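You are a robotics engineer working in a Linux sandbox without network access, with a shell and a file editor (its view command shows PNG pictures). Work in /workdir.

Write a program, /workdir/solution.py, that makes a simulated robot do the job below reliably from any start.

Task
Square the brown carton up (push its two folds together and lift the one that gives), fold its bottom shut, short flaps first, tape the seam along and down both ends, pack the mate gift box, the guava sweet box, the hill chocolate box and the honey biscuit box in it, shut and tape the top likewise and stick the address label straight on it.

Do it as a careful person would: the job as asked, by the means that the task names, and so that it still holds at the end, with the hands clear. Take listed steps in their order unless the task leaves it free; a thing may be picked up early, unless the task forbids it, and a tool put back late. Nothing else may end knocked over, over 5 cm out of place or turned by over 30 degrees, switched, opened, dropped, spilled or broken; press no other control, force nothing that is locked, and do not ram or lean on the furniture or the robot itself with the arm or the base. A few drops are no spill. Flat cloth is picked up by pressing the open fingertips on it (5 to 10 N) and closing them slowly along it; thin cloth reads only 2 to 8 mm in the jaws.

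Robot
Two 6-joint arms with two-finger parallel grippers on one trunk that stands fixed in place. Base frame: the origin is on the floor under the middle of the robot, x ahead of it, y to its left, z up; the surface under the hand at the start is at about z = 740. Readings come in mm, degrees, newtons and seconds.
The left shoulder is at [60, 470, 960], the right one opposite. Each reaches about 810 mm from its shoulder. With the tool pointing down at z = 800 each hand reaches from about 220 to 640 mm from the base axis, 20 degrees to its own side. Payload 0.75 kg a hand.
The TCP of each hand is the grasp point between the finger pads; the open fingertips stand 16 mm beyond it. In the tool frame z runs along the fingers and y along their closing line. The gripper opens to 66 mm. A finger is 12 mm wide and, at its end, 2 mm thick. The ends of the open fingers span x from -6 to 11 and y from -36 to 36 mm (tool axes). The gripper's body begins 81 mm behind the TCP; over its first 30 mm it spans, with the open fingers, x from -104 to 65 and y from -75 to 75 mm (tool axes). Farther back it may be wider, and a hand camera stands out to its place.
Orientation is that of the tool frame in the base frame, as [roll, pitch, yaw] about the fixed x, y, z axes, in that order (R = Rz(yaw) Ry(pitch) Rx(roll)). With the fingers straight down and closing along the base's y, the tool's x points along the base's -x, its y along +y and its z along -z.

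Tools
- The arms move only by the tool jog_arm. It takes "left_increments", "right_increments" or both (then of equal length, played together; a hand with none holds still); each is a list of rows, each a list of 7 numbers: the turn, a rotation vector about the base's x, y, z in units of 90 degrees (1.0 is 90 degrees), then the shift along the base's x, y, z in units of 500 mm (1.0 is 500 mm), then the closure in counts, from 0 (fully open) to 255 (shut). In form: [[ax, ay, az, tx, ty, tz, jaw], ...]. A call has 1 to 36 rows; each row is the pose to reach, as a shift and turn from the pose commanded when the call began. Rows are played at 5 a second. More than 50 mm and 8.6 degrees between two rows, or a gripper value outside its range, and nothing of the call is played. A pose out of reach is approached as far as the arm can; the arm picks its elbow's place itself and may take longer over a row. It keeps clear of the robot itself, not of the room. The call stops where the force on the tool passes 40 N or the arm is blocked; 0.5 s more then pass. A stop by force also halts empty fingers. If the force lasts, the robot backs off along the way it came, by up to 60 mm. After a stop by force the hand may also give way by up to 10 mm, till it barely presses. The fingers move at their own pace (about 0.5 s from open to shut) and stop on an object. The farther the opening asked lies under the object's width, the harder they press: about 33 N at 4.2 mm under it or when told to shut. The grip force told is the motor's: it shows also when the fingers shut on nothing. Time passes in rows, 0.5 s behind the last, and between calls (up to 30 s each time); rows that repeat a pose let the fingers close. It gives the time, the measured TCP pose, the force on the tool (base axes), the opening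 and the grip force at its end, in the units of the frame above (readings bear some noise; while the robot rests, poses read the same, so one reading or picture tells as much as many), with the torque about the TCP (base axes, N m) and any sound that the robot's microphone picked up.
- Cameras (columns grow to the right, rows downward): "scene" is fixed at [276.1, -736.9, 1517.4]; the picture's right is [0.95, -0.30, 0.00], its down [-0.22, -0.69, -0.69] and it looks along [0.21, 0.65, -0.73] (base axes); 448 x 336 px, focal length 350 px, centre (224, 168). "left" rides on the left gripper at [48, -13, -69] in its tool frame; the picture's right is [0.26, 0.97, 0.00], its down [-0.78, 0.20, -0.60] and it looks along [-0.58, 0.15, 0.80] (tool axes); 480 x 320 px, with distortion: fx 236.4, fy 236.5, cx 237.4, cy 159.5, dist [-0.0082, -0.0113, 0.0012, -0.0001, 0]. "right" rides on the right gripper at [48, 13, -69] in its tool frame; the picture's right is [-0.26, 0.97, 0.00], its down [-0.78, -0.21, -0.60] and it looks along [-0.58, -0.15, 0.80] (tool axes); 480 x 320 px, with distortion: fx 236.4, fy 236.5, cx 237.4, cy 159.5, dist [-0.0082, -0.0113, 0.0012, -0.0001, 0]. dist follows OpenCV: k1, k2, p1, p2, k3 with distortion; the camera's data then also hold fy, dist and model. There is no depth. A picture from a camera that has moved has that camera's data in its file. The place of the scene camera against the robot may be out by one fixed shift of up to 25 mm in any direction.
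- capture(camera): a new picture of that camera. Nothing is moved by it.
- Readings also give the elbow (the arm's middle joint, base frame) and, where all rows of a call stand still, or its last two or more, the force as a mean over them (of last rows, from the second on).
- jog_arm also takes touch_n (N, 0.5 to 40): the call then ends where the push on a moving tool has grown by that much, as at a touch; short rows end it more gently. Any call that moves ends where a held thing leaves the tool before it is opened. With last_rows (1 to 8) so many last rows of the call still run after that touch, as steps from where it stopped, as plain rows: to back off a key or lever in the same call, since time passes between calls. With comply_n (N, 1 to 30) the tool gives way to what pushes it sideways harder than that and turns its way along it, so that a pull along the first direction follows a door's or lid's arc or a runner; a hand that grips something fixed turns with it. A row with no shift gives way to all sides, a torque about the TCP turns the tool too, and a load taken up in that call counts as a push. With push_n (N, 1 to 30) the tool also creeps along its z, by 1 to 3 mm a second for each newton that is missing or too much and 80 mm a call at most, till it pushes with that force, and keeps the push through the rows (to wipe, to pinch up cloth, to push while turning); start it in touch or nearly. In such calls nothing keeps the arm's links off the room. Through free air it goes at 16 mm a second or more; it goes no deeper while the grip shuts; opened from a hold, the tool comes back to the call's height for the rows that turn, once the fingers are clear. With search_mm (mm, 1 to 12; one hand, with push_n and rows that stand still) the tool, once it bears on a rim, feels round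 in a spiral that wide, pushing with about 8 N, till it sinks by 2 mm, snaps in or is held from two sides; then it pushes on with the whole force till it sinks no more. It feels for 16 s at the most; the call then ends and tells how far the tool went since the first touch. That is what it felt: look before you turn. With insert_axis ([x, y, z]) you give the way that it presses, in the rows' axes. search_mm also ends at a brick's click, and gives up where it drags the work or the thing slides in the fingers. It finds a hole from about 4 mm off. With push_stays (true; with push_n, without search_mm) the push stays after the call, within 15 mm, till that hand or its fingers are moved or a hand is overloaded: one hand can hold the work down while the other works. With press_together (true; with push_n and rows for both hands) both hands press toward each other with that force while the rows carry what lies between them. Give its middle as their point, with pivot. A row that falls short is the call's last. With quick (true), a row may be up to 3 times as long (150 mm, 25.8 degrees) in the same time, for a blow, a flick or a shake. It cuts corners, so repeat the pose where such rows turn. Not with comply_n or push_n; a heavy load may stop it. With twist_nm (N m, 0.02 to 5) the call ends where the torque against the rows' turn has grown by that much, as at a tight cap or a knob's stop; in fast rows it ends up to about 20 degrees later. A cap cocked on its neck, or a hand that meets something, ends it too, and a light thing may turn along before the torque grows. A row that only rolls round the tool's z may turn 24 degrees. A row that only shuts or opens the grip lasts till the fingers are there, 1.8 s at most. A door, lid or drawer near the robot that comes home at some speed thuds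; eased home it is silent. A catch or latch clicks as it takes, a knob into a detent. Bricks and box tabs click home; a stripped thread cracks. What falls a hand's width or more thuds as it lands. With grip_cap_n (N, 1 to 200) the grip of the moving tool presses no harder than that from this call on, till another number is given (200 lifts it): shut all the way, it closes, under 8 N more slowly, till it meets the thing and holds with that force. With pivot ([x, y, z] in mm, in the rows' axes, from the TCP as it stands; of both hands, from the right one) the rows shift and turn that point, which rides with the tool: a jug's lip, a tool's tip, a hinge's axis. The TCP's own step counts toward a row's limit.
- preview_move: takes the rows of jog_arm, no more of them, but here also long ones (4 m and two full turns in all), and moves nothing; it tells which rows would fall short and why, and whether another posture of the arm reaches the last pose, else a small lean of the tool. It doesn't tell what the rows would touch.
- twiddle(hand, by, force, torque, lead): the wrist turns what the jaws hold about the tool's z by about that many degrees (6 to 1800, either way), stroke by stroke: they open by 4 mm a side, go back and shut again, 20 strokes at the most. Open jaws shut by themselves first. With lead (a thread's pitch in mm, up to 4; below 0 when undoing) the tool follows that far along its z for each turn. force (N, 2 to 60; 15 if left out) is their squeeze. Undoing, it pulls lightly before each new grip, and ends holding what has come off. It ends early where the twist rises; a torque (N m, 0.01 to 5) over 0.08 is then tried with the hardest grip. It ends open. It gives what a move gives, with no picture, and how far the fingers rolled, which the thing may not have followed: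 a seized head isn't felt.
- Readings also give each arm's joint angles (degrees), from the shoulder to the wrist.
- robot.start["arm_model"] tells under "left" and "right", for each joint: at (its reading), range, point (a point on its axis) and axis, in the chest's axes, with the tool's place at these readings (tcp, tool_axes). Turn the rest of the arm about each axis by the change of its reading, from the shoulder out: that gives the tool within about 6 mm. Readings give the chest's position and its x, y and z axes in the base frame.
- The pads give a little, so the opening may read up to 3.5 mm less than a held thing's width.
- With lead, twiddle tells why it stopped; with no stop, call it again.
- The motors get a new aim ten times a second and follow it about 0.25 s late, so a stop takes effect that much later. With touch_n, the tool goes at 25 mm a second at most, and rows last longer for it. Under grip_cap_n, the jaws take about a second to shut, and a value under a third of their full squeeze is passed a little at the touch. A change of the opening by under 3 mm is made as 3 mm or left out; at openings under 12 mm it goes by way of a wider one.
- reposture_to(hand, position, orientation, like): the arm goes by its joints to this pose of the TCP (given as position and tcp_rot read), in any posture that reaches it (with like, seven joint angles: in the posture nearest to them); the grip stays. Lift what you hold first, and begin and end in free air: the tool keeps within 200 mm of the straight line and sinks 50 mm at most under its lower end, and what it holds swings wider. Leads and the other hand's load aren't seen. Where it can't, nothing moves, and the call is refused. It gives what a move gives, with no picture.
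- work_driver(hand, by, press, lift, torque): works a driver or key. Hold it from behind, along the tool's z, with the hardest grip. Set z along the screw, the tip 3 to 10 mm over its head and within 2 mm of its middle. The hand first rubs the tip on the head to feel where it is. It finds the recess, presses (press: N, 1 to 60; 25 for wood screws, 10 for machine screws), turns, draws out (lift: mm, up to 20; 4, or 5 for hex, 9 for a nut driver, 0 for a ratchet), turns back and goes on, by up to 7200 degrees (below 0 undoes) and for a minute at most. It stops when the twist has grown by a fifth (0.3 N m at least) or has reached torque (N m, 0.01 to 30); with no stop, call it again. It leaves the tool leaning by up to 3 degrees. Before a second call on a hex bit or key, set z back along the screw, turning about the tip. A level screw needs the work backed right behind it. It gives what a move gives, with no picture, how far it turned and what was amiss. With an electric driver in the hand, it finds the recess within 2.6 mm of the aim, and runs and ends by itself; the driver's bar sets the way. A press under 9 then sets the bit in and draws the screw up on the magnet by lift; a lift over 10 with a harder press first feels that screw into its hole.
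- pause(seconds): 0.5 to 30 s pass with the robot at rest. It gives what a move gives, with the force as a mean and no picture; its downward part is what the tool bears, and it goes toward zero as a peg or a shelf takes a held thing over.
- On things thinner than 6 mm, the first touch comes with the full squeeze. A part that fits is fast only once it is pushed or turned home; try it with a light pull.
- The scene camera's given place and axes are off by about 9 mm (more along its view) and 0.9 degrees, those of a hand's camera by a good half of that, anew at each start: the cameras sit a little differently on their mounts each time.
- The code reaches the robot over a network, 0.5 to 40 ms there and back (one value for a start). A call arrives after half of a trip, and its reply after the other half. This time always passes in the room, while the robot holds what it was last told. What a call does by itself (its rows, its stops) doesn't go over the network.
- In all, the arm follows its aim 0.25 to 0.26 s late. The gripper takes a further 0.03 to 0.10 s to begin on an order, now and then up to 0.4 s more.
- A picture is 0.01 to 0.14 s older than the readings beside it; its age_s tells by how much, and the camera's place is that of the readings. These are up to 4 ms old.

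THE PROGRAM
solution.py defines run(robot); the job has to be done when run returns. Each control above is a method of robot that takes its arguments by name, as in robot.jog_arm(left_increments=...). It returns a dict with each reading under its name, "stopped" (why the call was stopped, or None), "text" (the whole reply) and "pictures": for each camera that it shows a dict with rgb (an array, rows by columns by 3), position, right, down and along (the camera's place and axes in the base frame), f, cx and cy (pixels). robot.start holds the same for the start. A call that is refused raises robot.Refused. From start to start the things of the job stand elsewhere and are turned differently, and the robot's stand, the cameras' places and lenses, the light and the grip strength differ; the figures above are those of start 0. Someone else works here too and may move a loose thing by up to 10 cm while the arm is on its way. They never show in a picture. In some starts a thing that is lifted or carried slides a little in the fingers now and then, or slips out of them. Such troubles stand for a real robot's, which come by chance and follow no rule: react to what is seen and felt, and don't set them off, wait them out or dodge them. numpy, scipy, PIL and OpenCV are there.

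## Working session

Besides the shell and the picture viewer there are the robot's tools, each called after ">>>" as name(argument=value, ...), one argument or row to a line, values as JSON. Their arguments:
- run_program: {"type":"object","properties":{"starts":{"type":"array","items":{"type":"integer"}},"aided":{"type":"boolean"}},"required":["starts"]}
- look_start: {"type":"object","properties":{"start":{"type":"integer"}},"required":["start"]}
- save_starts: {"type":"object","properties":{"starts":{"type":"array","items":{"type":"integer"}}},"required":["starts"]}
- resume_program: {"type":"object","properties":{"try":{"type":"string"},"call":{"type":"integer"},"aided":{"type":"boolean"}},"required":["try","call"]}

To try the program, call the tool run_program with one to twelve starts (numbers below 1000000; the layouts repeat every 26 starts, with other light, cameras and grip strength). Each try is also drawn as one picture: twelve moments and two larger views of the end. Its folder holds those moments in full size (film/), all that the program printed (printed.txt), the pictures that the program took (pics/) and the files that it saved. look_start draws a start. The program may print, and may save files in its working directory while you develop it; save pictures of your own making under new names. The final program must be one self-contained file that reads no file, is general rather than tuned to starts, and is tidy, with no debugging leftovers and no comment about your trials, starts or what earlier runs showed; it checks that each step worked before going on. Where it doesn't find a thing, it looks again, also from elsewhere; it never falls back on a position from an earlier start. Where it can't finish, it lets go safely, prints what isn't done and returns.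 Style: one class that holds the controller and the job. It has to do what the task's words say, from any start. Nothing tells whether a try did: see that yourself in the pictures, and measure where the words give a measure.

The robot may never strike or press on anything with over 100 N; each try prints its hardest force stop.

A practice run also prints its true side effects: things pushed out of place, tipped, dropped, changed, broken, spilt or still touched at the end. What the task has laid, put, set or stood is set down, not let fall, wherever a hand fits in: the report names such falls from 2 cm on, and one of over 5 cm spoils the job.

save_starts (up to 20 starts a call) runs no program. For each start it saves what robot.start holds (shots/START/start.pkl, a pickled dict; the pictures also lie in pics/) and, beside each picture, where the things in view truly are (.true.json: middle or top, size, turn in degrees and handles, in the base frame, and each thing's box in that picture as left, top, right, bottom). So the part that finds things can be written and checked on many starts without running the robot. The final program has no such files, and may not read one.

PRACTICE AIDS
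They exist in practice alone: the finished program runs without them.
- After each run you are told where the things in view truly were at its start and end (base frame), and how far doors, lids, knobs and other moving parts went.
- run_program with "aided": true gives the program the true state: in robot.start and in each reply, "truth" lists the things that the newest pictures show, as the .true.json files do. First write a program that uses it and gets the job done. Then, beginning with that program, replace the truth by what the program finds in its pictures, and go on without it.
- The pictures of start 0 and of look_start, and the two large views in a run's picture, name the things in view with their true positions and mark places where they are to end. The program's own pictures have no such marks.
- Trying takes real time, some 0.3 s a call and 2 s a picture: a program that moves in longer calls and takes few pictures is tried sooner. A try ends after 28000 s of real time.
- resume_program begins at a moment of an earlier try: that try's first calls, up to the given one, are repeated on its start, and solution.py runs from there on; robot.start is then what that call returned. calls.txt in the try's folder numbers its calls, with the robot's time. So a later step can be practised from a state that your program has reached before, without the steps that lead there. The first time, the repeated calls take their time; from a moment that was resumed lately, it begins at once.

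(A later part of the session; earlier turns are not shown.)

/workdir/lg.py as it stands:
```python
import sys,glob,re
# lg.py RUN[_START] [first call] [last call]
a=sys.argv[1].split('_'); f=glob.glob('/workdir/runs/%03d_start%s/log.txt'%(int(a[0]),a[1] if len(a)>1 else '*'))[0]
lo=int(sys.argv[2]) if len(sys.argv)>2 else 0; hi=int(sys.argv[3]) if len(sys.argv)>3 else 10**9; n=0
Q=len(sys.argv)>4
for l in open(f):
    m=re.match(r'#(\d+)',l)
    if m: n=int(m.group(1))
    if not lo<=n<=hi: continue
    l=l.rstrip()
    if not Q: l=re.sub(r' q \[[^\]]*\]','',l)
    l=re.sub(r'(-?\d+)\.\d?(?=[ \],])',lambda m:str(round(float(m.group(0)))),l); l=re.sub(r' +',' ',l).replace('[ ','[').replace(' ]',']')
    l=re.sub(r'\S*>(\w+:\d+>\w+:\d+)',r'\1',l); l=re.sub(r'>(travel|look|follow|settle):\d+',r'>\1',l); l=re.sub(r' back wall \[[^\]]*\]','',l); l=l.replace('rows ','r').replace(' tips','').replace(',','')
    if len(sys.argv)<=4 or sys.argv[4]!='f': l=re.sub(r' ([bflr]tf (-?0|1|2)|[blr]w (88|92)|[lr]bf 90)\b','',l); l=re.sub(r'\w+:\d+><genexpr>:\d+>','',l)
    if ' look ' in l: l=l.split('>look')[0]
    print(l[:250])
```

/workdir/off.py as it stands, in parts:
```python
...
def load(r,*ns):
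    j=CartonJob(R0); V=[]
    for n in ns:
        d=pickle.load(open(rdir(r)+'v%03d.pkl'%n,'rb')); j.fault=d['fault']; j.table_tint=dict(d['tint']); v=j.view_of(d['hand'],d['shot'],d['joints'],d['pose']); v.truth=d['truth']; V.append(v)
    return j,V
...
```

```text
truly, at the end (base frame, mm): brown carton middle [410.0, -2.0, 792.0], turned -21.0 degrees; address label middle [402.0, -40.0, 845.0], turned -109.0 degrees; brown carton back top flap middle [370.0, -126.0, 843.0], turned to 90.2 degrees (shut 90.0, open 0.0); brown carton front top flap middle [395.0, -42.0, 843.0], turned to 90.2 degrees (shut 90.0, open 0.0); brown carton back wall middle [355.0, -166.0, 792.0], turned to 92.2 degrees (shut 90.0, open 0.0); brown carton left top flap middle [310.0, -55.0, 839.0], turned to 90.0 degrees (shut 90.0, open 0.0); brown carton right top flap middle [456.0, -113.0, 839.0], turned to 90.0 degrees (shut 90.0, open 0.0); brown carton left wall middle [269.0, -41.0, 792.0], turned to 87.8 degrees (shut 90.0, open 0.0); brown carton right wall middle [497.0, -127.0, 792.0], turned to 87.8 degrees (shut 90.0, open 0.0); red tape gun middle [450.0, -551.0, 769.0], turned 11.0 degrees
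truly, parts that move: brown carton left bottom flap turns from 90 (shut) to 0 (open) degrees: 0 at the start, -0.1 to 100.5 on the way, 89.7 at the end; brown carton front bottom flap turns from 90 (shut) to 0 (open) degrees: 0 at the start, -4.6 to 90.2 on the way, 90 at the end; brown carton left wall turns from 90 (shut) to 0 (open) degrees: 2 at the start, 2 to 135 on the way, 87.8 at the end; brown carton left top flap turns from 90 (shut) to 0 (open) degrees: 0 at the start, 0 to 101.1 on the way, 90 at the end; brown carton front top flap turns from 90 (shut) to 0 (open) degrees: 0 at the start, 0 to 90.3 on the way, 90.2 at the end; brown carton back bottom flap turns from 90 (shut) to 0 (open) degrees: 0 at the start, -4.7 to 90.2 on the way, 90 at the end; brown carton back wall turns from 90 (shut) to 0 (open) degrees: 178 at the start, 45 to 178 on the way, 92.2 at the end; brown carton right bottom flap turns from 90 (shut) to 0 (open) degrees: -0 at the start, -0 to 107.6 on the way, 89.7 at the end
== step 0 find the things: call 0, sim 0, wall 0
== step 1 make room: call 15, sim 10, wall 51
== step 2 square the carton up: call 33, sim 37, wall 141
== step 3 stand it up: call 79, sim 97, wall 384
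== step 4 fold the short bottom flaps: call 90, sim 118, wall 475
== step 5 fold the long bottom flaps: call 103, sim 135, wall 554
== step 6 tape the bottom: call 112, sim 159, wall 670
== step 7 turn it over: call 156, sim 246, wall 1100
== step 8 pack the boxes: call 181, sim 279, wall 1225
== step 9 fold the short top flaps: call 231, sim 350, wall 1400
== step 10 fold the long top flaps: call 244, sim 365, wall 1461
== step 11 tape the top: call 253, sim 390, wall 1564
== step 12 stick the label on: call 301, sim 479, wall 1893
== end: call 326, sim 517, wall 2080 {'jog_arm': 1951, 'capture': 86, 'reposture_to': 18}

start 19: the program ran to its end; ended at 514 s after 320 calls; force stops 0; side effects: none; picture: runs/098_start19/film.png
truly, at the start (base frame, mm): brown carton middle [408.0, -221.0, 742.0], turned -66.0 degrees; mate gift box middle [266.0, 100.0, 760.0], turned 93.0 degrees; brown carton inside top [368.0, -239.0, 828.0], turned -66.0 degrees; guava sweet box middle [317.0, -18.0, 757.0], turned 32.0 degrees; hill chocolate box middle [373.0, 202.0, 753.0], turned 66.0 degrees; honey biscuit box middle [446.0, -2.0, 760.0], turned -9.0 degrees; address label middle [594.0, -27.0, 815.0], turned -120.0 degrees; brown carton left bottom flap middle [312.0, -226.0, 749.0], turned to 0.0 degrees (shut 90.0, open 0.0); brown carton left wall middle [394.0, -189.0, 749.0], turned to 2.0 degrees (shut 90.0, open 0.0); brown carton left top flap middle [476.0, -152.0, 749.0], turned to 0.0 degrees (shut 90.0, open 0.0); brown carton front bottom flap middle [323.0, -260.0, 742.0], turned to 0.0 degrees (shut 90.0, open 0.0); label feeder middle [616.0, -40.0, 777.0], turned -120.0 degrees; brown carton front top flap middle [494.0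, -182.0, 742.0], turned to 0.0 degrees (shut 90.0, open 0.0); brown carton back bottom flap middle [393.0, -414.0, 752.0], turned to 0.0 degrees (shut 90.0, open 0.0); brown carton back wall middle [478.0, -376.0, 752.0], turned to 178.0 degrees (shut 90.0, open 0.0); brown carton back top flap middle [564.0, -337.0, 752.0], turned to 0.0 degrees (shut 90.0, open 0.0)
truly, at the end (base frame, mm): brown carton middle [395.0, -17.0, 792.0], turned -21.0 degrees; address label middle [384.0, -51.0, 845.0], turned -111.0 degrees; brown carton back top flap middle [354.0, -141.0, 843.0], turned to 90.2 degrees (shut 90.0, open 0.0); brown carton back wall middle [339.0, -182.0, 792.0], turned to 92.2 degrees (shut 90.0, open 0.0); brown carton right top flap middle [440.0, -129.0, 839.0], turned to 90.0 degrees (shut 90.0, open 0.0); brown carton front top flap middle [379.0, -57.0, 843.0], turned to 90.3 degrees (shut 90.0, open 0.0); brown carton left top flap middle [294.0, -70.0, 839.0], turned to 90.0 degrees (shut 90.0, open 0.0); brown carton right wall middle [480.0, -143.0, 792.0], turned to 87.8 degrees (shut 90.0, open 0.0); brown carton left wall middle [253.0, -56.0, 792.0], turned to 87.8 degrees (shut 90.0, open 0.0)
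truly, parts that move: brown carton left bottom flap turns from 90 (shut) to 0 (open) degrees: 0 at the start, 0 to 99.4 on the way, 89.7 at the end; brown carton left wall turns from 90 (shut) to 0 (open) degrees: 2 at the start, 2 to 135 on the way, 87.8 at the end; brown carton left top flap turns from 90 (shut) to 0 (open) degrees: 0 at the start, 0 to 102.1 on the way, 90 at the end; brown carton front bottom flap turns from 90 (shut) to 0 (open) degrees: 0 at the start, -3.9 to 90.3 on the way, 90 at the end; brown carton front top flap turns from 90 (shut) to 0 (open) degrees: 0 at the start, -0.4 to 90.3 on the way, 90.3 at the end; brown carton back bottom flap turns from 90 (shut) to 0 (open) degrees: 0 at the start, -3.7 to 90.3 on the way, 90 at the end; brown carton back wall turns from 90 (shut) to 0 (open) degrees: 178 at the start, 45 to 178 on the way, 92.2 at the end; brown carton back top flap turns from 90 (shut) to 0 (open) degrees: 0 at the start, -0.7 to 90.3 on the way, 90.2 at the end
== step 0 find the things: call 0, sim 0, wall 0
== step 1 make room: call 15, sim 10, wall 51
== step 2 square the carton up: call 44, sim 50, wall 182
== step 3 stand it up: call 77, sim 98, wall 382
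== step 4 fold the short bottom flaps: call 89, sim 119, wall 472
== step 5 fold the long bottom flaps: call 102, sim 134, wall 548
== step 6 tape the bottom: call 112, sim 160, wall 671
== step 7 turn it over: call 154, sim 245, wall 1069
== step 8 pack the boxes: call 179, sim 277, wall 1174
== step 9 fold the short top flaps: call 228, sim 351, wall 1351
== step 10 fold the long top flaps: call 241, sim 366, wall 1411
== step 11 tape the top: call 251, sim 392, wall 1512
== step 12 stick the label on: call 294, sim 476, wall 1802
== end: call 320, sim 514, wall 1973 {'jog_arm': 1856, 'capture': 79, 'reposture_to': 17}

start 16: the program ran to its end; ended at 226 s after 162 calls; force stops 0; side effects: none; picture: runs/098_start16/film.png
truly, at the start (base frame, mm): mate gift box middle [247.0, 227.0, 760.0], turned -108.0 degrees; brown carton inside top [275.0, -65.0, 828.0], turned -90.0 degrees; guava sweet box middle [417.0, 314.0, 757.0], turned -87.0 degrees; hill chocolate box middle [356.0, 89.0, 753.0], turned 175.0 degrees; honey biscuit box middle [365.0, 225.0, 760.0], turned 0.0 degrees; address label middle [490.0, 180.0, 815.0], turned -90.0 degrees; label feeder middle [516.0, 180.0, 777.0], turned -90.0 degrees; brown carton left wall middle [320.0, -30.0, 749.0], turned to 2.0 degrees (shut 90.0, open 0.0); brown carton left bottom flap middle [230.0, -30.0, 749.0], turned to 0.0 degrees (shut 90.0, open 0.0); brown carton front bottom flap middle [226.0, -65.0, 742.0], turned to 0.0 degrees (shut 90.0, open 0.0); brown carton left top flap middle [410.0, -30.0, 749.0], turned to 0.0 degrees (shut 90.0, open 0.0); brown carton front top flap middle [414.0, -65.0, 742.0], turned to 0.0 degrees (shut 90.0, open 0.0); brown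 carton back wall middle [320.0, -235.0, 752.0], turned to 178.0 degrees (shut 90.0, open 0.0); brown carton back bottom flap middle [226.0, -235.0, 752.0], turned to 0.0 degrees (shut 90.0, open 0.0); brown carton back top flap middle [414.0, -235.0, 752.0], turned to 0.0 degrees (shut 90.0, open 0.0)
truly, at the end (base frame, mm): brown carton middle [407.0, -16.0, 876.0], turned 155.0 degrees; mate gift box middle [288.0, 311.0, 760.0], turned -136.0 degrees; guava sweet box middle [417.0, 314.0, 757.0], turned -87.0 degrees; hill chocolate box middle [509.0, 341.0, 753.0], turned -91.0 degrees; honey biscuit box middle [365.0, 225.0, 760.0], turned 0.0 degrees; address label middle [490.0, 180.0, 815.0], turned -90.0 degrees; brown carton front bottom flap middle [394.0, -44.0, 957.0], turned to 46.0 degrees (shut 90.0, open 0.0); brown carton right bottom flap middle [296.0, -61.0, 924.0], turned to 88.8 degrees (shut 90.0, open 0.0); brown carton right wall middle [257.0, -42.0, 876.0], turned to 87.7 degrees (shut 90.0, open 0.0); brown carton back bottom flap middle [341.0, -142.0, 957.0], turned to 46.1 degrees (shut 90.0, open 0.0); brown carton left bottom flap middle [439.0, -125.0, 924.0], turned to 88.8 degrees (shut 90.0, open 0.0); label feeder middle [516.0, 180.0, 777.0], turned -90.0 degrees; brown carton front top flap middle [407.0, -17.0, 783.0], turned to 1.8 degrees (shut 90.0, open 0.0); brown carton right top flap middle [257.0, -41.0, 787.0], turned to -0.0 degrees (shut 90.0, open 0.0); brown carton back wall middle [328.0, -171.0, 876.0], turned to 92.3 degrees (shut 90.0, open 0.0); brown carton left wall middle [478.0, -145.0, 876.0], turned to 87.7 degrees (shut 90.0, open 0.0)
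truly, parts that move: brown carton left wall turns from 90 (shut) to 0 (open) degrees: 2 at the start, 2 to 135 on the way, 87.7 at the end; brown carton left bottom flap turns from 90 (shut) to 0 (open) degrees: 0 at the start, -0.2 to 102.6 on the way, 88.8 at the end; brown carton front bottom flap turns from 90 (shut) to 0 (open) degrees: 0 at the start, -3.6 to 62.4 on the way, 46 at the end; brown carton left top flap turns from 90 (shut) to 0 (open) degrees: 0 at the start, 0 to 0 on the way, -0 at the end; brown carton front top flap turns from 90 (shut) to 0 (open) degrees: 0 at the start, -0.9 to 1.8 on the way, 1.8 at the end; brown carton back wall turns from 90 (shut) to 0 (open) degrees: 178 at the start, 45 to 178 on the way, 92.3 at the end; brown carton back bottom flap turns from 90 (shut) to 0 (open) degrees: 0 at the start, -3.7 to 57.8 on the way, 46.1 at the end; brown carton back top flap turns from 90 (shut) to 0 (open) degrees: 0 at the start, -0.7 to 7.5 on the way, 1.9 at the end
== step 0 find the things: call 0, sim 0, wall 0
== step 1 make room: call 15, sim 10, wall 44
== step 2 square the carton up: call 33, sim 37, wall 132
== step 3 stand it up: call 64, sim 82, wall 338
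== step 4 fold the short bottom flaps: call 76, sim 104, wall 425
== step 5 fold the long bottom flaps: call 89, sim 120, wall 501
== step 6 tape the bottom: call 98, sim 146, wall 621
FAILED at call 161                                              ~~~~~~~~~~~^^
  File "/workdir/job.py", line 1648, in <lambda>
    (f'fold the long {side} flaps', self.fold_long_flaps), (f'tape the {side}', lambda: self.tape(tab))]
                                                                                        ~~~~~~~~~^^^^^
  File "/workdir/devrun.py", line 59, in tape
    try: super().tape(tab)
         ~~~~~~~~~~~~^^^^^
  File "/workdir/job.py", line 1479, in tape
    self.take_gun(vec(450, -520, TABLE))
    ~~~~~~~~~~~~~^^^^^^^^^^^^^^^^^^^^^^^
  File "/workdir/job.py", line 1333, in take_gun
    raise RuntimeError('the tape gun is not to be gripped')
RuntimeError: the tape gun is not to be gripped

start 6: the program ran to its end; ended at 276 s after 179 calls; force stops 0; side effects: none; picture: runs/098_start6/film.png
truly, at the start (base frame, mm): brown carton middle [370.0, -215.0, 742.0], turned -90.0 degrees; mate gift box middle [280.0, -25.0, 760.0], turned 0.0 degrees; brown carton inside top [325.0, -215.0, 828.0], turned -90.0 degrees; guava sweet box middle [307.0, 71.0, 757.0], turned -127.0 degrees; hill chocolate box middle [415.0, -25.0, 753.0], turned 0.0 degrees; honey biscuit box middle [456.0, 152.0, 760.0], turned 101.0 degrees; address label middle [540.0, 30.0, 815.0], turned -90.0 degrees; brown carton back wall middle [370.0, -385.0, 752.0], turned to 178.0 degrees (shut 90.0, open 0.0); brown carton back top flap middle [464.0, -385.0, 752.0], turned to 0.0 degrees (shut 90.0, open 0.0); brown carton right wall middle [370.0, -420.0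, 745.0], turned to 2.0 degrees (shut 90.0, open 0.0); brown carton right top flap middle [460.0, -420.0, 745.0], turned to -0.0 degrees (shut 90.0, open 0.0); brown carton front top flap middle [464.0, -215.0, 742.0], turned to 0.0 degrees (shut 90.0, open 0.0); brown carton left wall middle [370.0, -180.0, 749.0], turned to 2.0 degrees (shut 90.0, open 0.0); brown carton back bottom flap middle [276.0, -385.0, 752.0], turned to 0.0 degrees (shut 90.0, open 0.0); brown carton left top flap middle [460.0, -180.0, 749.0], turned to 0.0 degrees (shut 90.0, open 0.0); brown carton right bottom flap middle [280.0, -420.0, 745.0], turned to -0.0 degrees (shut 90.0, open 0.0)
truly, at the end (base frame, mm): brown carton middle [408.0, -15.0, 876.0], turned 155.0 degrees; mate gift box middle [351.0, 303.0, 760.0], turned 90.0 degrees; brown carton inside top [372.0, -94.0, 921.0], turned 155.0 degrees; hill chocolate box middle [544.0, 179.0, 753.0], turned 105.0 degrees; honey biscuit box middle [456.0, 152.0, 760.0], turned 101.0 degrees; address label middle [540.0, 30.0, 815.0], turned -90.0 degrees; brown carton back bottom flap middle [348.0, -131.0, 927.0], turned to 90.2 degrees (shut 90.0, open 0.0); brown carton back wall middle [330.0, -170.0, 876.0], turned to 92.3 degrees (shut 90.0, open 0.0); brown carton left bottom flap middle [441.0, -124.0, 923.0], turned to 90.0 degrees (shut 90.0, open 0.0); brown carton front bottom flap middle [390.0, -54.0, 927.0], turned to 90.2 degrees (shut 90.0, open 0.0); brown carton right bottom flap middle [297.0, -61.0, 923.0], turned to 90.0 degrees (shut 90.0, open 0.0); brown carton left wall middle [480.0, -144.0, 876.0], turned to 87.7 degrees (shut 90.0, open 0.0); brown carton right wall middle [259.0, -42.0, 876.0],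 turned to 87.7 degrees (shut 90.0, open 0.0); brown carton back top flap middle [331.0, -169.0, 783.0], turned to 1.8 degrees (shut 90.0, open 0.0); brown carton front top flap middle [408.0, -15.0, 783.0], turned to 0.3 degrees (shut 90.0, open 0.0); brown carton left top flap middle [479.0, -143.0, 787.0], turned to 1.2 degrees (shut 90.0, open 0.0)
truly, parts that move: brown carton back wall turns from 90 (shut) to 0 (open) degrees: 178 at the start, 45 to 178 on the way, 92.3 at the end; brown carton back top flap turns from 90 (shut) to 0 (open) degrees: 0 at the start, -2.5 to 8.3 on the way, 1.8 at the end; brown carton right wall turns from 90 (shut) to 0 (open) degrees: 2 at the start, 2 to 135 on the way, 87.7 at the end; brown carton right top flap turns from 90 (shut) to 0 (open) degrees: -0 at the start, -0 to -0 on the way, -0 at the end; brown carton front top flap turns from 90 (shut) to 0 (open) degrees: 0 at the start, -0.8 to 1.4 on the way, 0.3 at the end; brown carton left wall turns from 90 (shut) to 0 (open) degrees: 2 at the start, 2 to 135 on the way, 87.7 at the end; brown carton back bottom flap turns from 90 (shut) to 0 (open) degrees: 0 at the start, -4.6 to 90.2 on the way, 90.2 at the end; brown carton left top flap turns from 90 (shut) to 0 (open) degrees: 0 at the start, 0 to 1.2 on the way, 1.2 at the end
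== step 0 find the things: call 0, sim 0, wall 0
== step 1 make room: call 15, sim 10, wall 45
== step 2 square the carton up: call 44, sim 51, wall 173
== step 3 stand it up: call 91, sim 116, wall 458
== step 4 fold the short bottom flaps: call 103, sim 137, wall 545
== step 5 fold the long bottom flaps: call 116, sim 152, wall 618
== step 6 tape the bottom: call 126, sim 177, wall 738
FAILED at call 178                                                                          ~~~~~~~~~^^^^^
  File "/workdir/devrun.py", line 59, in tape
    try: super().tape(tab)
         ~~~~~~~~~~~~^^^^^
  File "/workdir/job.py", line 1482, in tape
    self.put_gun()
    ~~~~~~~~~~~~^^
  File "/workdir/job.py", line 1355, in put_gun
    self.bring_gun(self.on_handle(170, 0), self.resting(LEFT))
    ~~~~~~~~~~~~~~^^^^^^^^^^^^^^^^^^^^^^^^^^^^^^^^^^^^^^^^^^^^
  File "/workdir/job.py", line 1347, in bring_gun
    self.take_gun(near)
    ~~~~~~~~~~~~~^^^^^^
  File "/workdir/job.py", line 1333, in take_gun
    raise RuntimeError('the tape gun is not to be gripped')
RuntimeError: the tape gun is not to be gripped

start 8: the program ran to its end; ended at 620 s after 395 calls; force stops 0; side effects: none; picture: runs/098_start8/film.png
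truly, at the start (base frame, mm): brown carton middle [380.0, -300.0, 742.0], turned -79.0 degrees; mate gift box middle [313.0, -84.0, 760.0], turned 12.0 degrees; brown carton inside top [336.0, -309.0, 828.0], turned -79.0 degrees; guava sweet box middle [387.0, 151.0, 757.0], turned 157.0 degrees; hill chocolate box middle [454.0, -103.0, 753.0], turned -156.0 degrees; honey biscuit box middle [456.0, 20.0, 760.0], turned 30.0 degrees; address label middle [613.0, -59.0, 815.0], turned -62.0 degrees; brown carton back wall middle [413.0, -467.0, 752.0], turned to 178.0 degrees (shut 90.0, open 0.0); brown carton back top flap middle [505.0, -449.0, 752.0], turned to 0.0 degrees (shut 90.0, open 0.0); brown carton back bottom flap middle [321.0, -485.0, 752.0], turned to 0.0 degrees (shut 90.0, open 0.0); brown carton front top flap middle [472.0, -282.0, 742.0], turned to 0.0 degrees (shut 90.0, open 0.0); brown carton left wall middle [373.0, -266.0, 749.0], turned to 2.0 degrees (shut 90.0, open 0.0); brown carton left top flap middle [462.0, -248.0, 749.0], turned to 0.0 degrees (shut 90.0, open 0.0); brown carton front bottom flap middle [288.0, -318.0, 742.0], turned to 0.0 degrees (shut 90.0, open 0.0); brown carton left bottom flap middle [285.0, -283.0, 749.0], turned to 0.0 degrees (shut 90.0, open 0.0); red tape gun middle [520.0, -660.0, 769.0], turned 8.0 degrees
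truly, at the end (base frame, mm): brown carton middle [427.0, -31.0, 792.0], turned -27.0 degrees; address label middle [415.0, -64.0, 845.0], turned -117.0 degrees; brown carton back top flap middle [373.0, -150.0, 843.0], turned to 89.9 degrees (shut 90.0, open 0.0); brown carton back wall middle [353.0, -188.0, 792.0], turned to 92.3 degrees (shut 90.0, open 0.0); brown carton right top flap middle [459.0, -147.0, 839.0], turned to 89.7 degrees (shut 90.0, open 0.0); brown carton left top flap middle [321.0, -72.0, 839.0], turned to 89.7 degrees (shut 90.0, open 0.0); brown carton front top flap middle [407.0, -70.0, 843.0], turned to 90.0 degrees (shut 90.0, open 0.0); brown carton right wall middle [499.0, -166.0, 792.0], turned to 87.7 degrees (shut 90.0, open 0.0); brown carton left wall middle [282.0, -54.0, 792.0], turned to 87.7 degrees (shut 90.0, open 0.0)
truly, parts that move: brown carton back wall turns from 90 (shut) to 0 (open) degrees: 178 at the start, 45 to 178 on the way, 92.3 at the end; brown carton back top flap turns from 90 (shut) to 0 (open) degrees: 0 at the start, -1.2 to 90 on the way, 89.9 at the end; brown carton back bottom flap turns from 90 (shut) to 0 (open) degrees: 0 at the start, -2.7 to 90.3 on the way, 90 at the end; brown carton front top flap turns from 90 (shut) to 0 (open) degrees: 0 at the start, -0.6 to 90 on the way, 90 at the end; brown carton left wall turns from 90 (shut) to 0 (open) degrees: 2 at the start, 2 to 135 on the way, 87.7 at the end; brown carton left top flap turns from 90 (shut) to 0 (open) degrees: 0 at the start, 0 to 97.4 on the way, 89.7 at the end; brown carton front bottom flap turns from 90 (shut) to 0 (open) degrees: 0 at the start, -2.8 to 90.3 on the way, 90 at the end; brown carton left bottom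 flap turns from 90 (shut) to 0 (open) degrees: 0 at the start, 0 to 101.9 on the way, 89.7 at the end
== step 0 find the things: call 0, sim 0, wall 0
== step 1 make room: call 15, sim 11, wall 50
== step 2 square the carton up: call 74, sim 98, wall 326
== step 3 stand it up: call 141, sim 188, wall 685
== step 4 fold the short bottom flaps: call 152, sim 208, wall 770
== step 5 fold the long bottom flaps: call 165, sim 224, wall 841
== step 6 tape the bottom: call 175, sim 249, wall 959
== step 7 turn it over: call 218, sim 335, wall 1242
== step 8 pack the boxes: call 243, sim 368, wall 1355
== step 9 fold the short top flaps: call 302, sim 452, wall 1567
== step 10 fold the long top flaps: call 315, sim 468, wall 1623
== step 11 tape the top: call 325, sim 494, wall 1712
== step 12 stick the label on: call 370, sim 581, wall 2140
== end: call 395, sim 620, wall 2366 {'jog_arm': 2216, 'capture': 102, 'reposture_to': 18}

start 9: the program ran to its end; ended at 335 s after 224 calls; force stops 0; side effects: none; picture: runs/098_start9/film.png
truly, at the start (base frame, mm): brown carton middle [395.0, -171.0, 742.0], turned -76.0 degrees; mate gift box middle [264.0, 30.0, 760.0], turned 23.0 degrees; brown carton inside top [352.0, -182.0, 828.0], turned -76.0 degrees; guava sweet box middle [378.0, 274.0, 757.0], turned -16.0 degrees; hill chocolate box middle [397.0, 36.0, 753.0], turned 12.0 degrees; honey biscuit box middle [369.0, 173.0, 760.0], turned -35.0 degrees; address label middle [549.0, 110.0, 815.0], turned -85.0 degrees; brown carton left wall middle [387.0, -137.0, 749.0], turned to 2.0 degrees (shut 90.0, open 0.0); brown carton left bottom flap middle [300.0, -158.0, 749.0], turned to 0.0 degrees (shut 90.0, open 0.0); brown carton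 front bottom flap middle [304.0, -193.0, 742.0], turned to 0.0 degrees (shut 90.0, open 0.0); brown carton left top flap middle [474.0, -116.0, 749.0], turned to 0.0 degrees (shut 90.0, open 0.0); brown carton back wall middle [435.0, -337.0, 752.0], turned to 178.0 degrees (shut 90.0, open 0.0); brown carton front top flap middle [486.0, -149.0, 742.0], turned to 0.0 degrees (shut 90.0, open 0.0); brown carton back bottom flap middle [344.0, -359.0, 752.0], turned to 0.0 degrees (shut 90.0, open 0.0); brown carton back top flap middle [526.0, -314.0, 752.0], turned to 0.0 degrees (shut 90.0, open 0.0); label feeder middle [575.0, 112.0, 777.0], turned -85.0 degrees
truly, at the end (base frame, mm): brown carton middle [368.0, 55.0, 792.0], turned -5.0 degrees; mate gift box middle [410.0, -37.0, 768.0], turned -6.0 degrees; brown carton inside top [360.0, -32.0, 748.0], turned -5.0 degrees; guava sweet box middle [303.0, -23.0, 765.0], turned -6.0 degrees; hill chocolate box middle [391.0, 99.0, 753.0], turned 156.0 degrees; honey biscuit box middle [490.0, 253.0, 760.0], turned -106.0 degrees; address label middle [549.0, 110.0, 815.0], turned -85.0 degrees; brown carton front top flap middle [368.0, 56.0, 886.0], turned to -0.2 degrees (shut 90.0, open 0.0); brown carton right top flap middle [485.0, -42.0, 883.0], turned to 0.3 degrees (shut 90.0, open 0.0); brown carton left top flap middle [242.0, -21.0, 883.0], turned to 0.0 degrees (shut 90.0, open 0.0); brown carton back top flap middle [359.0, -118.0, 887.0], turned to 0.1 degrees (shut 90.0, open 0.0); label feeder middle [575.0, 112.0, 777.0], turned -85.0 degrees; brown carton front bottom flap middle [364.0, 12.0, 742.0], turned to 89.9 degrees (shut 90.0, open 0.0); brown carton right wall middle [485.0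, -42.0, 793.0], turned to 87.8 degrees (shut 90.0, open 0.0); brown carton left wall middle [242.0, -21.0, 793.0], turned to 87.8 degrees (shut 90.0, open 0.0); brown carton right bottom flap middle [442.0, -40.0, 746.0], turned to 89.7 degrees (shut 90.0, open 0.0)
truly, parts that move: brown carton left wall turns from 90 (shut) to 0 (open) degrees: 2 at the start, 2 to 135 on the way, 87.8 at the end; brown carton left bottom flap turns from 90 (shut) to 0 (open) degrees: 0 at the start, -0.8 to 104.2 on the way, 89.7 at the end; brown carton front bottom flap turns from 90 (shut) to 0 (open) degrees: 0 at the start, -3 to 90 on the way, 89.9 at the end; brown carton left top flap turns from 90 (shut) to 0 (open) degrees: 0 at the start, 0 to 0 on the way, 0 at the end; brown carton back wall turns from 90 (shut) to 0 (open) degrees: 178 at the start, 45 to 178 on the way, 92.2 at the end; brown carton front top flap turns from 90 (shut) to 0 (open) degrees: 0 at the start, -0.2 to 2.6 on the way, -0.2 at the end; brown carton back bottom flap turns from 90 (shut) to 0 (open) degrees: 0 at the start, -2.8 to 89.7 on the way, 89.7 at the end; brown carton back top flap turns from 90 (shut) to 0 (open) degrees: 0 at the start, 0 to 7.7 on the way, 0.1 at the end
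== step 0 find the things: call 0, sim 0, wall 0
== step 1 make room: call 15, sim 10, wall 51
== step 2 square the carton up: call 42, sim 49, wall 179
== step 3 stand it up: call 87, sim 108, wall 429
== step 4 fold the short bottom flaps: call 99, sim 130, wall 523
== step 5 fold the long bottom flaps: call 112, sim 146, wall 602
== step 6 tape the bottom: call 121, sim 171, wall 729
== step 7 turn it over: call 164, sim 254, wall 1147
== step 8 pack the boxes: call 190, sim 288, wall 1262
FAILED at call 223 [0],link.n,j.now['time_s'],time.time()-t0)); steps[k][1]()
                                                                                                                                                                                 ~~~~~~~~~~~^^
  File "/workdir/job.py", line 1568, in pack
    if not any(self.pack_box(name) for _ in range(6)):
           ~~~^^^^^^^^^^^^^^^^^^^^^^^^^^^^^^^^^^^^^^^
  File "/workdir/job.py", line 1568, in <genexpr>
    if not any(self.pack_box(name) for _ in range(6)):
               ~~~~~~~~~~~~~^^^^^^
  File "/workdir/job.py", line 1547, in pack_box
    raise RuntimeError(f'the {name} is out of reach')
RuntimeError: the hill chocolate box is out of reach

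start 3: the program ran to its end; ended at 559 s after 363 calls; force stops 0; side effects: none; picture: runs/098_start3/film.png
truly, at the start (base frame, mm): brown carton middle [476.0, -256.0, 742.0], turned -83.0 degrees; mate gift box middle [324.0, -43.0, 760.0], turned 24.0 degrees; brown carton inside top [431.0, -261.0, 828.0], turned -83.0 degrees; guava sweet box middle [347.0, 118.0, 757.0], turned 129.0 degrees; hill chocolate box middle [494.0, -44.0, 753.0], turned 0.0 degrees; honey biscuit box middle [519.0, 78.0, 760.0], turned -84.0 degrees; address label middle [623.0, -37.0, 815.0], turned -88.0 degrees; brown carton front bottom flap middle [382.0, -267.0, 742.0], turned to 0.0 degrees (shut 90.0, open 0.0); brown carton left bottom flap middle [382.0, -232.0, 749.0], turned to 0.0 degrees (shut 90.0, open 0.0); brown carton back bottom flap middle [404.0, -436.0, 752.0], turned to 0.0 degrees (shut 90.0, open 0.0); brown carton left wall middle [471.0, -221.0, 749.0], turned to 2.0 degrees (shut 90.0, open 0.0); brown carton right bottom flap middle [412.0, -470.0, 745.0], turned to -0.0 degrees (shut 90.0, open 0.0); brown carton back wall middle [497.0, -424.0, 752.0], turned to 178.0 degrees (shut 90.0, open 0.0); brown carton right wall middle [501.0, -459.0, 745.0], turned to 2.0 degrees (shut 90.0, open 0.0); brown carton left top flap middle [560.0, -209.0, 749.0], turned to 0.0 degrees (shut 90.0, open 0.0); brown carton front top flap middle [569.0, -244.0, 742.0], turned to 0.0 degrees (shut 90.0, open 0.0)
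truly, at the end (base frame, mm): brown carton middle [425.0, -7.0, 792.0], turned -22.0 degrees; address label middle [412.0, -46.0, 847.0], turned -112.0 degrees; brown carton back top flap middle [381.0, -130.0, 844.0], turned to 88.6 degrees (shut 90.0, open 0.0); brown carton front top flap middle [408.0, -46.0, 845.0], turned to 88.0 degrees (shut 90.0, open 0.0); brown carton left top flap middle [323.0, -57.0, 839.0], turned to 89.7 degrees (shut 90.0, open 0.0); brown carton back wall middle [365.0, -170.0, 792.0], turned to 92.2 degrees (shut 90.0, open 0.0); brown carton right top flap middle [467.0, -119.0, 839.0], turned to 89.7 degrees (shut 90.0, open 0.0); brown carton left wall middle [282.0, -42.0, 792.0], turned to 87.8 degrees (shut 90.0, open 0.0); brown carton right wall middle [507.0, -135.0, 792.0], turned to 87.8 degrees (shut 90.0, open 0.0)
truly, parts that move: brown carton front bottom flap turns from 90 (shut) to 0 (open) degrees: 0 at the start, -4.8 to 90.2 on the way, 90 at the end; brown carton left bottom flap turns from 90 (shut) to 0 (open) degrees: 0 at the start, 0 to 99 on the way, 89.7 at the end; brown carton back bottom flap turns from 90 (shut) to 0 (open) degrees: 0 at the start, -4.8 to 90 on the way, 90 at the end; brown carton left wall turns from 90 (shut) to 0 (open) degrees: 2 at the start, 2 to 135 on the way, 87.8 at the end; brown carton right bottom flap turns from 90 (shut) to 0 (open) degrees: -0 at the start, -0 to 106.5 on the way, 89.7 at the end; brown carton back wall turns from 90 (shut) to 0 (open) degrees: 178 at the start, 45 to 178 on the way, 92.2 at the end; brown carton right wall turns from 90 (shut) to 0 (open) degrees: 2 at the start, 2 to 135 on the way, 87.8 at the end; brown carton left top flap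 turns from 90 (shut) to 0 (open) degrees: 0 at the start, -0.1 to 101.5 on the way, 89.7 at the end
== step 0 find the things: call 0, sim 0, wall 0
== step 1 make room: call 15, sim 10, wall 49
== step 2 square the carton up: call 53, sim 62, wall 223
== step 3 stand it up: call 120, sim 148, wall 568
== step 4 fold the short bottom flaps: call 131, sim 168, wall 661
== step 5 fold the long bottom flaps: call 144, sim 185, wall 748
== step 6 tape the bottom: call 154, sim 211, wall 873
== step 7 turn it over: call 196, sim 293, wall 1214
== step 8 pack the boxes: call 221, sim 325, wall 1325
== step 9 fold the short top flaps: call 273, sim 399, wall 1521
== step 10 fold the long top flaps: call 286, sim 414, wall 1579
== step 11 tape the top: call 296, sim 440, wall 1672
== step 12 stick the label on: call 338, sim 522, wall 2028
== end: call 363, sim 559, wall 2237 {'jog_arm': 2101, 'capture': 90, 'reposture_to': 19}

start 12: the program ran to its end; ended at 164 s after 111 calls; force stops 0; side effects: parcel gun is still touched; picture: runs/098_start12/film.png
truly, at the start (base frame, mm): brown carton middle [496.0, -83.0, 742.0], turned -73.0 degrees; mate gift box middle [337.0, 122.0, 760.0], turned 16.0 degrees; brown carton inside top [453.0, -96.0, 828.0], turned -73.0 degrees; guava sweet box middle [299.0, 292.0, 757.0], turned 13.0 degrees; hill chocolate box middle [510.0, 159.0, 753.0], turned -25.0 degrees; honey biscuit box middle [495.0, 317.0, 760.0], turned 56.0 degrees; address label middle [655.0, 160.0, 815.0], turned -88.0 degrees; brown carton left bottom flap middle [399.0, -75.0, 749.0], turned to 0.0 degrees (shut 90.0, open 0.0); brown carton front bottom flap middle [406.0, -110.0, 742.0], turned to 0.0 degrees (shut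 90.0, open 0.0); brown carton left wall middle [485.0, -50.0, 749.0], turned to 2.0 degrees (shut 90.0, open 0.0); brown carton back bottom flap middle [454.0, -273.0, 752.0], turned to 0.0 degrees (shut 90.0, open 0.0); brown carton left top flap middle [572.0, -24.0, 749.0], turned to 0.0 degrees (shut 90.0, open 0.0); brown carton back wall middle [544.0, -246.0, 752.0], turned to 178.0 degrees (shut 90.0, open 0.0); brown carton front top flap middle [585.0, -57.0, 742.0], turned to 0.0 degrees (shut 90.0, open 0.0); label feeder middle [681.0, 161.0, 777.0], turned -88.0 degrees; brown carton back top flap middle [634.0, -219.0, 752.0], turned to 0.0 degrees (shut 90.0, open 0.0)
truly, at the end (base frame, mm): brown carton middle [412.0, -19.0, 876.0], turned 153.0 degrees; mate gift box middle [379.0, 382.0, 760.0], turned 119.0 degrees; guava sweet box middle [299.0, 292.0, 757.0], turned 13.0 degrees; hill chocolate box middle [510.0, 159.0, 753.0], turned -25.0 degrees; honey biscuit box middle [495.0, 317.0, 760.0], turned 56.0 degrees; address label middle [655.0, 160.0, 815.0], turned -88.0 degrees; red tape gun middle [546.0, -435.0, 889.0], turned 1.0 degrees; brown carton front bottom flap middle [398.0, -46.0, 957.0], turned to 45.6 degrees (shut 90.0, open 0.0); brown carton right bottom flap middle [299.0, -60.0, 924.0], turned to 88.8 degrees (shut 90.0, open 0.0); brown carton right wall middle [261.0, -39.0, 876.0], turned to 87.7 degrees (shut 90.0, open 0.0); brown carton front top flap middle [412.0, -19.0, 783.0], turned to 0.6 degrees (shut 90.0, open 0.0); brown carton left bottom flap middle [440.0, -129.0, 924.0], turned to 88.8 degrees (shut 90.0, open 0.0); brown carton back bottom flap middle [341.0, -143.0, 958.0], turned to 45.2 degrees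 (shut 90.0, open 0.0); brown carton right top flap middle [261.0, -39.0, 787.0], turned to -0.0 degrees (shut 90.0, open 0.0); brown carton left wall middle [478.0, -150.0, 876.0], turned to 87.7 degrees (shut 90.0, open 0.0); brown carton back wall middle [327.0, -171.0, 876.0], turned to 92.3 degrees (shut 90.0, open 0.0)
truly, parts that move: brown carton left bottom flap turns from 90 (shut) to 0 (open) degrees: 0 at the start, -0.4 to 104.2 on the way, 88.8 at the end; brown carton front bottom flap turns from 90 (shut) to 0 (open) degrees: 0 at the start, -3.8 to 61.1 on the way, 45.6 at the end; brown carton left wall turns from 90 (shut) to 0 (open) degrees: 2 at the start, 2 to 135 on the way, 87.7 at the end; brown carton back bottom flap turns from 90 (shut) to 0 (open) degrees: 0 at the start, -3.5 to 58.4 on the way, 45.2 at the end; brown carton left top flap turns from 90 (shut) to 0 (open) degrees: 0 at the start, 0 to 0 on the way, 0 at the end; brown carton back wall turns from 90 (shut) to 0 (open) degrees: 178 at the start, 45 to 178 on the way, 92.3 at the end; brown carton front top flap turns from 90 (shut) to 0 (open) degrees: 0 at the start, -0.4 to 0.8 on the way, 0.6 at the end; brown carton back top flap turns from 90 (shut) to 0 (open) degrees: 0 at the start, 0 to 9.1 on the way, 1.6 at the end
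== step 0 find the things: call 0, sim 0, wall 0
== step 1 make room: call 15, sim 10, wall 49
== step 2 square the carton up: call 25, sim 28, wall 102
== step 3 stand it up: call 64, sim 83, wall 334
== step 4 fold the short bottom flaps: call 76, sim 104, wall 426
== step 5 fold the long bottom flaps: call 89, sim 120, wall 504
== step 6 tape the bottom: call 98, sim 145, wall 622
FAILED at call 110 elf.fold_long_flaps), (f'tape the {side}', lambda: self.tape(tab))]
                                                                                        ~~~~~~~~~^^^^^
  File "/workdir/devrun.py", line 59, in tape
    try: super().tape(tab)
         ~~~~~~~~~~~~^^^^^
  File "/workdir/job.py", line 1481, in tape
    taped = any(self.lay_tape(tab) and self.tape_seen() for _ in range(3))
  File "/workdir/job.py", line 1481, in <genexpr>
    taped = any(self.lay_tape(tab) and self.tape_seen() for _ in range(3))
                ~~~~~~~~~~~~~^^^^^
  File "/workdir/job.py", line 1452, in lay_tape
    raise RuntimeError('the long flaps do not go down')
RuntimeError: the long flaps do not go down
```

View /workdir/runs/098_start3/film.png

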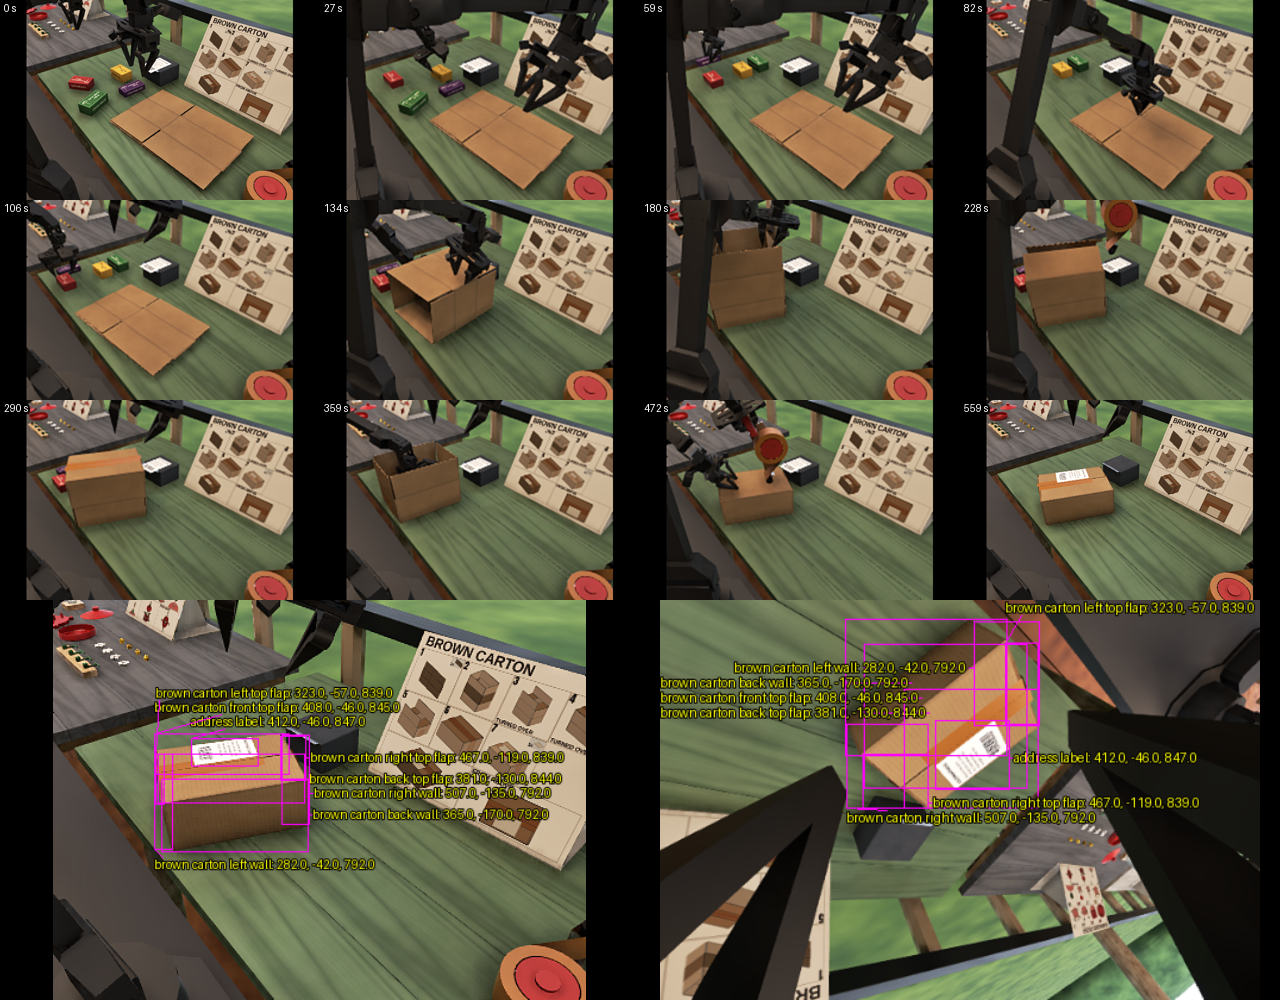

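```bash
cd /workdir; cp job.py job_098.py; cp -r src src_098; f(){ python3 lg.py $1 $2 $3 | grep -v 'seek_box\|^ T\|^ M' | sed 's/<lambda>:[0-9]*>//; s/.*genexpr>:[0-9]*>//' | cut -c1-${4:-170}; }; echo "== 12"; f 98_12 98 110; python3 lg.py 98_12 104 110 | grep -o 'roller.*' | tail -3; echo "== 16"; f 98_16 98 112
```

```text
== 12
#98 look right overview:963
 fit see_carton:1202>find_card:976 [372 -90 59 0 88 88 50 50] -> [370 -89 63 -1 88 88 44 45] sd [0 1 0 0 8 8 1 1] agree 0.83
== step 6 tape the bottom: call 98 sim 145 wall 622
#99 t150 take_gun:1317>travel r16 | r [505 -458 895] lag [0 2 1] F [2 0 3] w 65.9
#100 look right take_gun:1318
 fit take_gun:1318>seek_gun:800 [557 -439 0] -> [546 -436 1] sd [0 0 0] agree 0.81
#101 t151 tape:1479>take_gun:1321 r4 | r [506 -455 796] lag [-1 1 2] F [2 -1 2] w 56.2
#102 t152 tape:1479>take_gun:1323 r3 | r [503 -455 753] lag [2 0 3] F [-5 1 4] w 56.2
#103 t153 take_gun:1324>settle r1 | r [504 -453 755] lag [1 -1 1] F [-1 4 -4] w 56.2
#104 t155 tape:1479>take_gun:1325 r1 | r [505 -454 757] lag [-1 0 0] F [0 2 -3] w 22.2
#105 t158 tape:1479>take_gun:1326 r9 | r [501 -453 883] lag [3 -1 43] F [0 1 -9] w 22 ['right hand out of reach approached as far as the arm can: row 8 (row 8: joint 6 at
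#106 t158 tape:1479>take_gun:1327 r1 | r [501 -453 884] lag [2 -1 42] F [2 1 -10] w 21.8
#107 t159 bring_gun:1348>travel r12 | r [505 -449 887] lag [5 295 273] F [-1 1 -9] w 22 | l [323 159 1092] lag [-74 -173 -20] F [-5 4 -5] w 66 ['right hand out of reach a
#108 look left sight_gun:1382
 fit lay_tape:1448>sight_gun:1385 [370 -89 63] -> [371 -91 63] sd [1 1 0] agree 0.89
 fit lay_tape:1448>sight_gun:1387 [0 0 0 0] -> [-3 -1 -23 1] sd [4 6 5 3] agree 0.45
 sighted: aim aside 6
#109 t162 lay_tape:1449>travel r11 | l [402 112 1031] lag [-83 -166 -23] F [3 -8 0] w 65.9
#110 t164 lay_tape:1450 r7 | l [401 115 950] lag [-82 -168 -30] F [0 -1 2] w 65.9
FAILED at call 110 elf.fold_long_flaps) (f'tape the {side}' lambda: self.tape(tab))]
 ~~~~~~~~~^^^^^
 File "/workdir/devrun.py" line 59 in tape
 try: super().tape(tab)
 ~~~~~~~~~~~~^^^^^
 File "/workdir/job.py" line 1481 in tape
 taped = any(self.lay_tape(tab) and self.tape_seen() for _ in range(3))
 File "/workdir/job.py" line 1481 in <genexpr>
 taped = any(self.lay_tape(tab) and self.tape_seen() for _ in range(3))
 ~~~~~~~~~~~~~^^^^^
 File "/workdir/job.py" line 1452 in lay_tape
 raise RuntimeError('the long flaps do not go down')
RuntimeError: the long flaps do not go down

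 P111 front [412 -19 876] 153 90 bbf 45 fbf 46 lbf 89 rbf 89 roller [-454 -202 -84] tilt 19 skew [-16 55] read [-458 -198 -81] 18
roller [-454 -204 -86] tilt 19 skew [-16 55] read [-457 -198 -82] 18
roller [-454 -202 -84] tilt 19 skew [-16 55] read [-458 -198 -81] 18
roller [-454 -202 -84] tilt 19 skew [-16 55] read [-458 -198 -81] 18
== 16
#98 look right overview:963
 fit see_carton:1202>find_card:976 [364 -90 63 0 88 88 50 50] -> [369 -89 65 -2 88 88 45 47] sd [0 0 0 0 8 8 1 1] agree 0.92
== step 6 tape the bottom: call 98 sim 146 wall 621
#99 t150 take_gun:1317>travel r15 | r [309 -531 894] lag [1 0 2] F [3 -2 -1] w 66.0
#100 look right take_gun:1318
 fit take_gun:1318>seek_gun:800 [353 -531 0] -> [344 -527 3] sd [0 0 0] agree 0.83
#101 t151 tape:1479>take_gun:1321 r4 | r [307 -537 861] lag [-5 -8 -63] F [2 0 2] w 56 ["right hand out of reach approached as far as the arm can: row 2 (row 2: the arm w
#102 t152 take_gun:1322>settle r2 | r [307 -537 861] lag [-5 -8 -63] F [1 0 3] w 56 ["right hand out of reach approached as far as the arm can: row 1 (row 1: the arm woul
#103 t153 take_gun:1322>settle r1 | r [307 -537 861] lag [-5 -8 -63] F [0 1 3] w 56 ["right hand out of reach approached as far as the arm can: row 1 (row 1: the arm woul
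#104 t154 tape:1479>take_gun:1323 r3 | r [306 -537 860] lag [-4 -8 -104] F [1 1 3] w 56 ["right hand out of reach approached as far as the arm can: row 1 (row 1: the arm 
#105 t154 take_gun:1324>settle r1 | r [306 -537 860] lag [-4 -8 -104] F [1 0 2] w 56 ["right hand out of reach approached as far as the arm can: row 1 (row 1: the arm wou
#106 t157 tape:1479>take_gun:1325 r1 | r [305 -537 858] lag [-3 -8 -102] F [2 -1 0] w 0.0
#107 t158 tape:1479>take_gun:1327 r1 | r [305 -537 858] lag [-3 -8 -102] F [1 0 -1] w 0.0
#108 t160 tape:1479>take_gun:1332 r6 | r [305 -536 915] lag [-3 -10 -99] F [0 0 -4] w 56.1
#109 t161 take_gun:1317>travel r4 | r [309 -536 1039] lag [-8 -7 -143] F [0 -1 -3] w 66.0
#110 look right take_gun:1318
 fit take_gun:1318>seek_gun:800 [353 -535 0] -> [345 -528 3] sd [1 1 0] agree 0.92
#111 t163 tape:1479>take_gun:1321 r4 | r [310 -533 946] lag [-8 -11 -148] F [0 0 2] w 56.1
#112 t164 take_gun:1322>settle r3 | r [309 -540 902] lag [-6 -7 -104] F [0 -1 1] w 56.1
```

```bash
cd /workdir; grep -h "^#10[57] " runs/098_start12/log.txt | sed 's/.*take_gun\|.*bring_gun//' | cut -c1-560; grep -h "^#101 " runs/098_start16/log.txt | sed 's/.*take_gun//' | cut -c1-420; for s in 2 7 11 19 16 6 8 9 3 12; do echo -n "$s gun "; grep -m1 -o "take_gun:1318>seek_gun.*sd" runs/098_start$s/log.txt | sed 's/.*->//' | tr '\n' ' '; grep -m1 "take_gun:1323" runs/098_start$s/log.txt | grep -o "q \[[^]]*\]" | tr '\n' ' ';  grep -m1 "take_gun:1326" runs/098_start$s/log.txt | grep -o "q \[[^]]*\]"; done; python3 - <<'E'
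import json,glob
out=[]
for k in range(26):
    T={}
    for c in ['scene','left','right']:
        try:
            for t in json.load(open(f'/workdir/shots/{k}/pics/000_{c}.true.json'))['things']: T[t['name']]=t
        except Exception as e: pass
    g=T.get('red tape gun')
    if g: out.append((k,g['centre'][:2],g.get('yaw')))
print(out)
E
```

```text
:1326 rows 9 | r tips [ 501.1 -453.1  882.6] lag [ 2.8 -0.9 43.2] F [ 0.2  0.7 -9.2] w 21.8 q [  3   6 125  -1  15 176] ['right hand out of reach, approached as far as the arm can: row 8 (row 8: joint 6 at its end (1 is at the shoulder); short by 9.0 mm and 1.0 degrees)']
:1348>travel:507 rows 12 | r tips [ 504.8 -449.3  887.2] lag [  4.8 295.4 272.8] F [-1.   1.3 -8.6] w 21.8 q [  3   6 124   3  16 175] | l tips [ 323.3  159.  1091.5] lag [ -74.  -172.9  -20.3] F [-4.9  4.2 -4.6] w 65.9 q [ 43   2  81  15  86 -14] ['right hand out of reach, approached as far as the arm can: row 1 (row 1: joint 6 at its end (1 is at the shoulder); short by 24.0 mm and 9.0 degrees)']
:1321 rows 4 | r tips [ 306.8 -536.9  861. ] lag [ -4.9  -8.5 -63. ] F [ 1.5 -0.1  1.5] w 55.8 q [-34 -20 160  61  27  82] ["right hand out of reach, approached as far as the arm can: row 2 (row 2: the arm would meet the robot's body; short by 15.0 mm and 1.0 degrees)"]
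2 gun  [ 473.6 -638.1  -12.5] sd q [-30  24 135 139  16  24] q [-31  -5 128  25  24 142]
7 gun  [ 466.4 -667.1    1. ] sd q [-42  27 127  96  23  48] q [-42   2 121  41  36 109]
11 gun  [ 443.4 -559.3    9.6] sd q [-31  22 140 115  25  32] q [-32 -10 134  43  34 111]
19 gun  [ 464.6 -596.1   25.3] sd q [-40  28 124  77  34  49] q [-40   4 118  47  50  88]
16 gun  [ 343.7 -527.     3. ] sd q [-34 -20 160  62  27  81] 6 gun  [ 390.3 -660.8    9.9] sd q [-56  25 134  86  32  38] q [-55  -4 128  48  48  87]
8 gun  [ 513.  -659.9    7.7] sd q [-38  32 117  78  24  61] q [-38  10 110  38  39 106]
9 gun  [ 420.7 -559.8   25.7] sd q [-39  24 136  81  32  36] q [-39  -5 130  42  50  85]
3 gun  [ 442.7 -707.3   30.3] sd q [-54  37 104  52  47  51] q [-54  18  98  40  65  73]
12 gun  [ 546.5 -436.4    1.2] sd q [  3  28 128   2 -11 174] q [  3   6 125  -1  15 176]
[(8, [520.0, -660.0], 8.0), (22, [439.0, -550.0], 19.0)]
```

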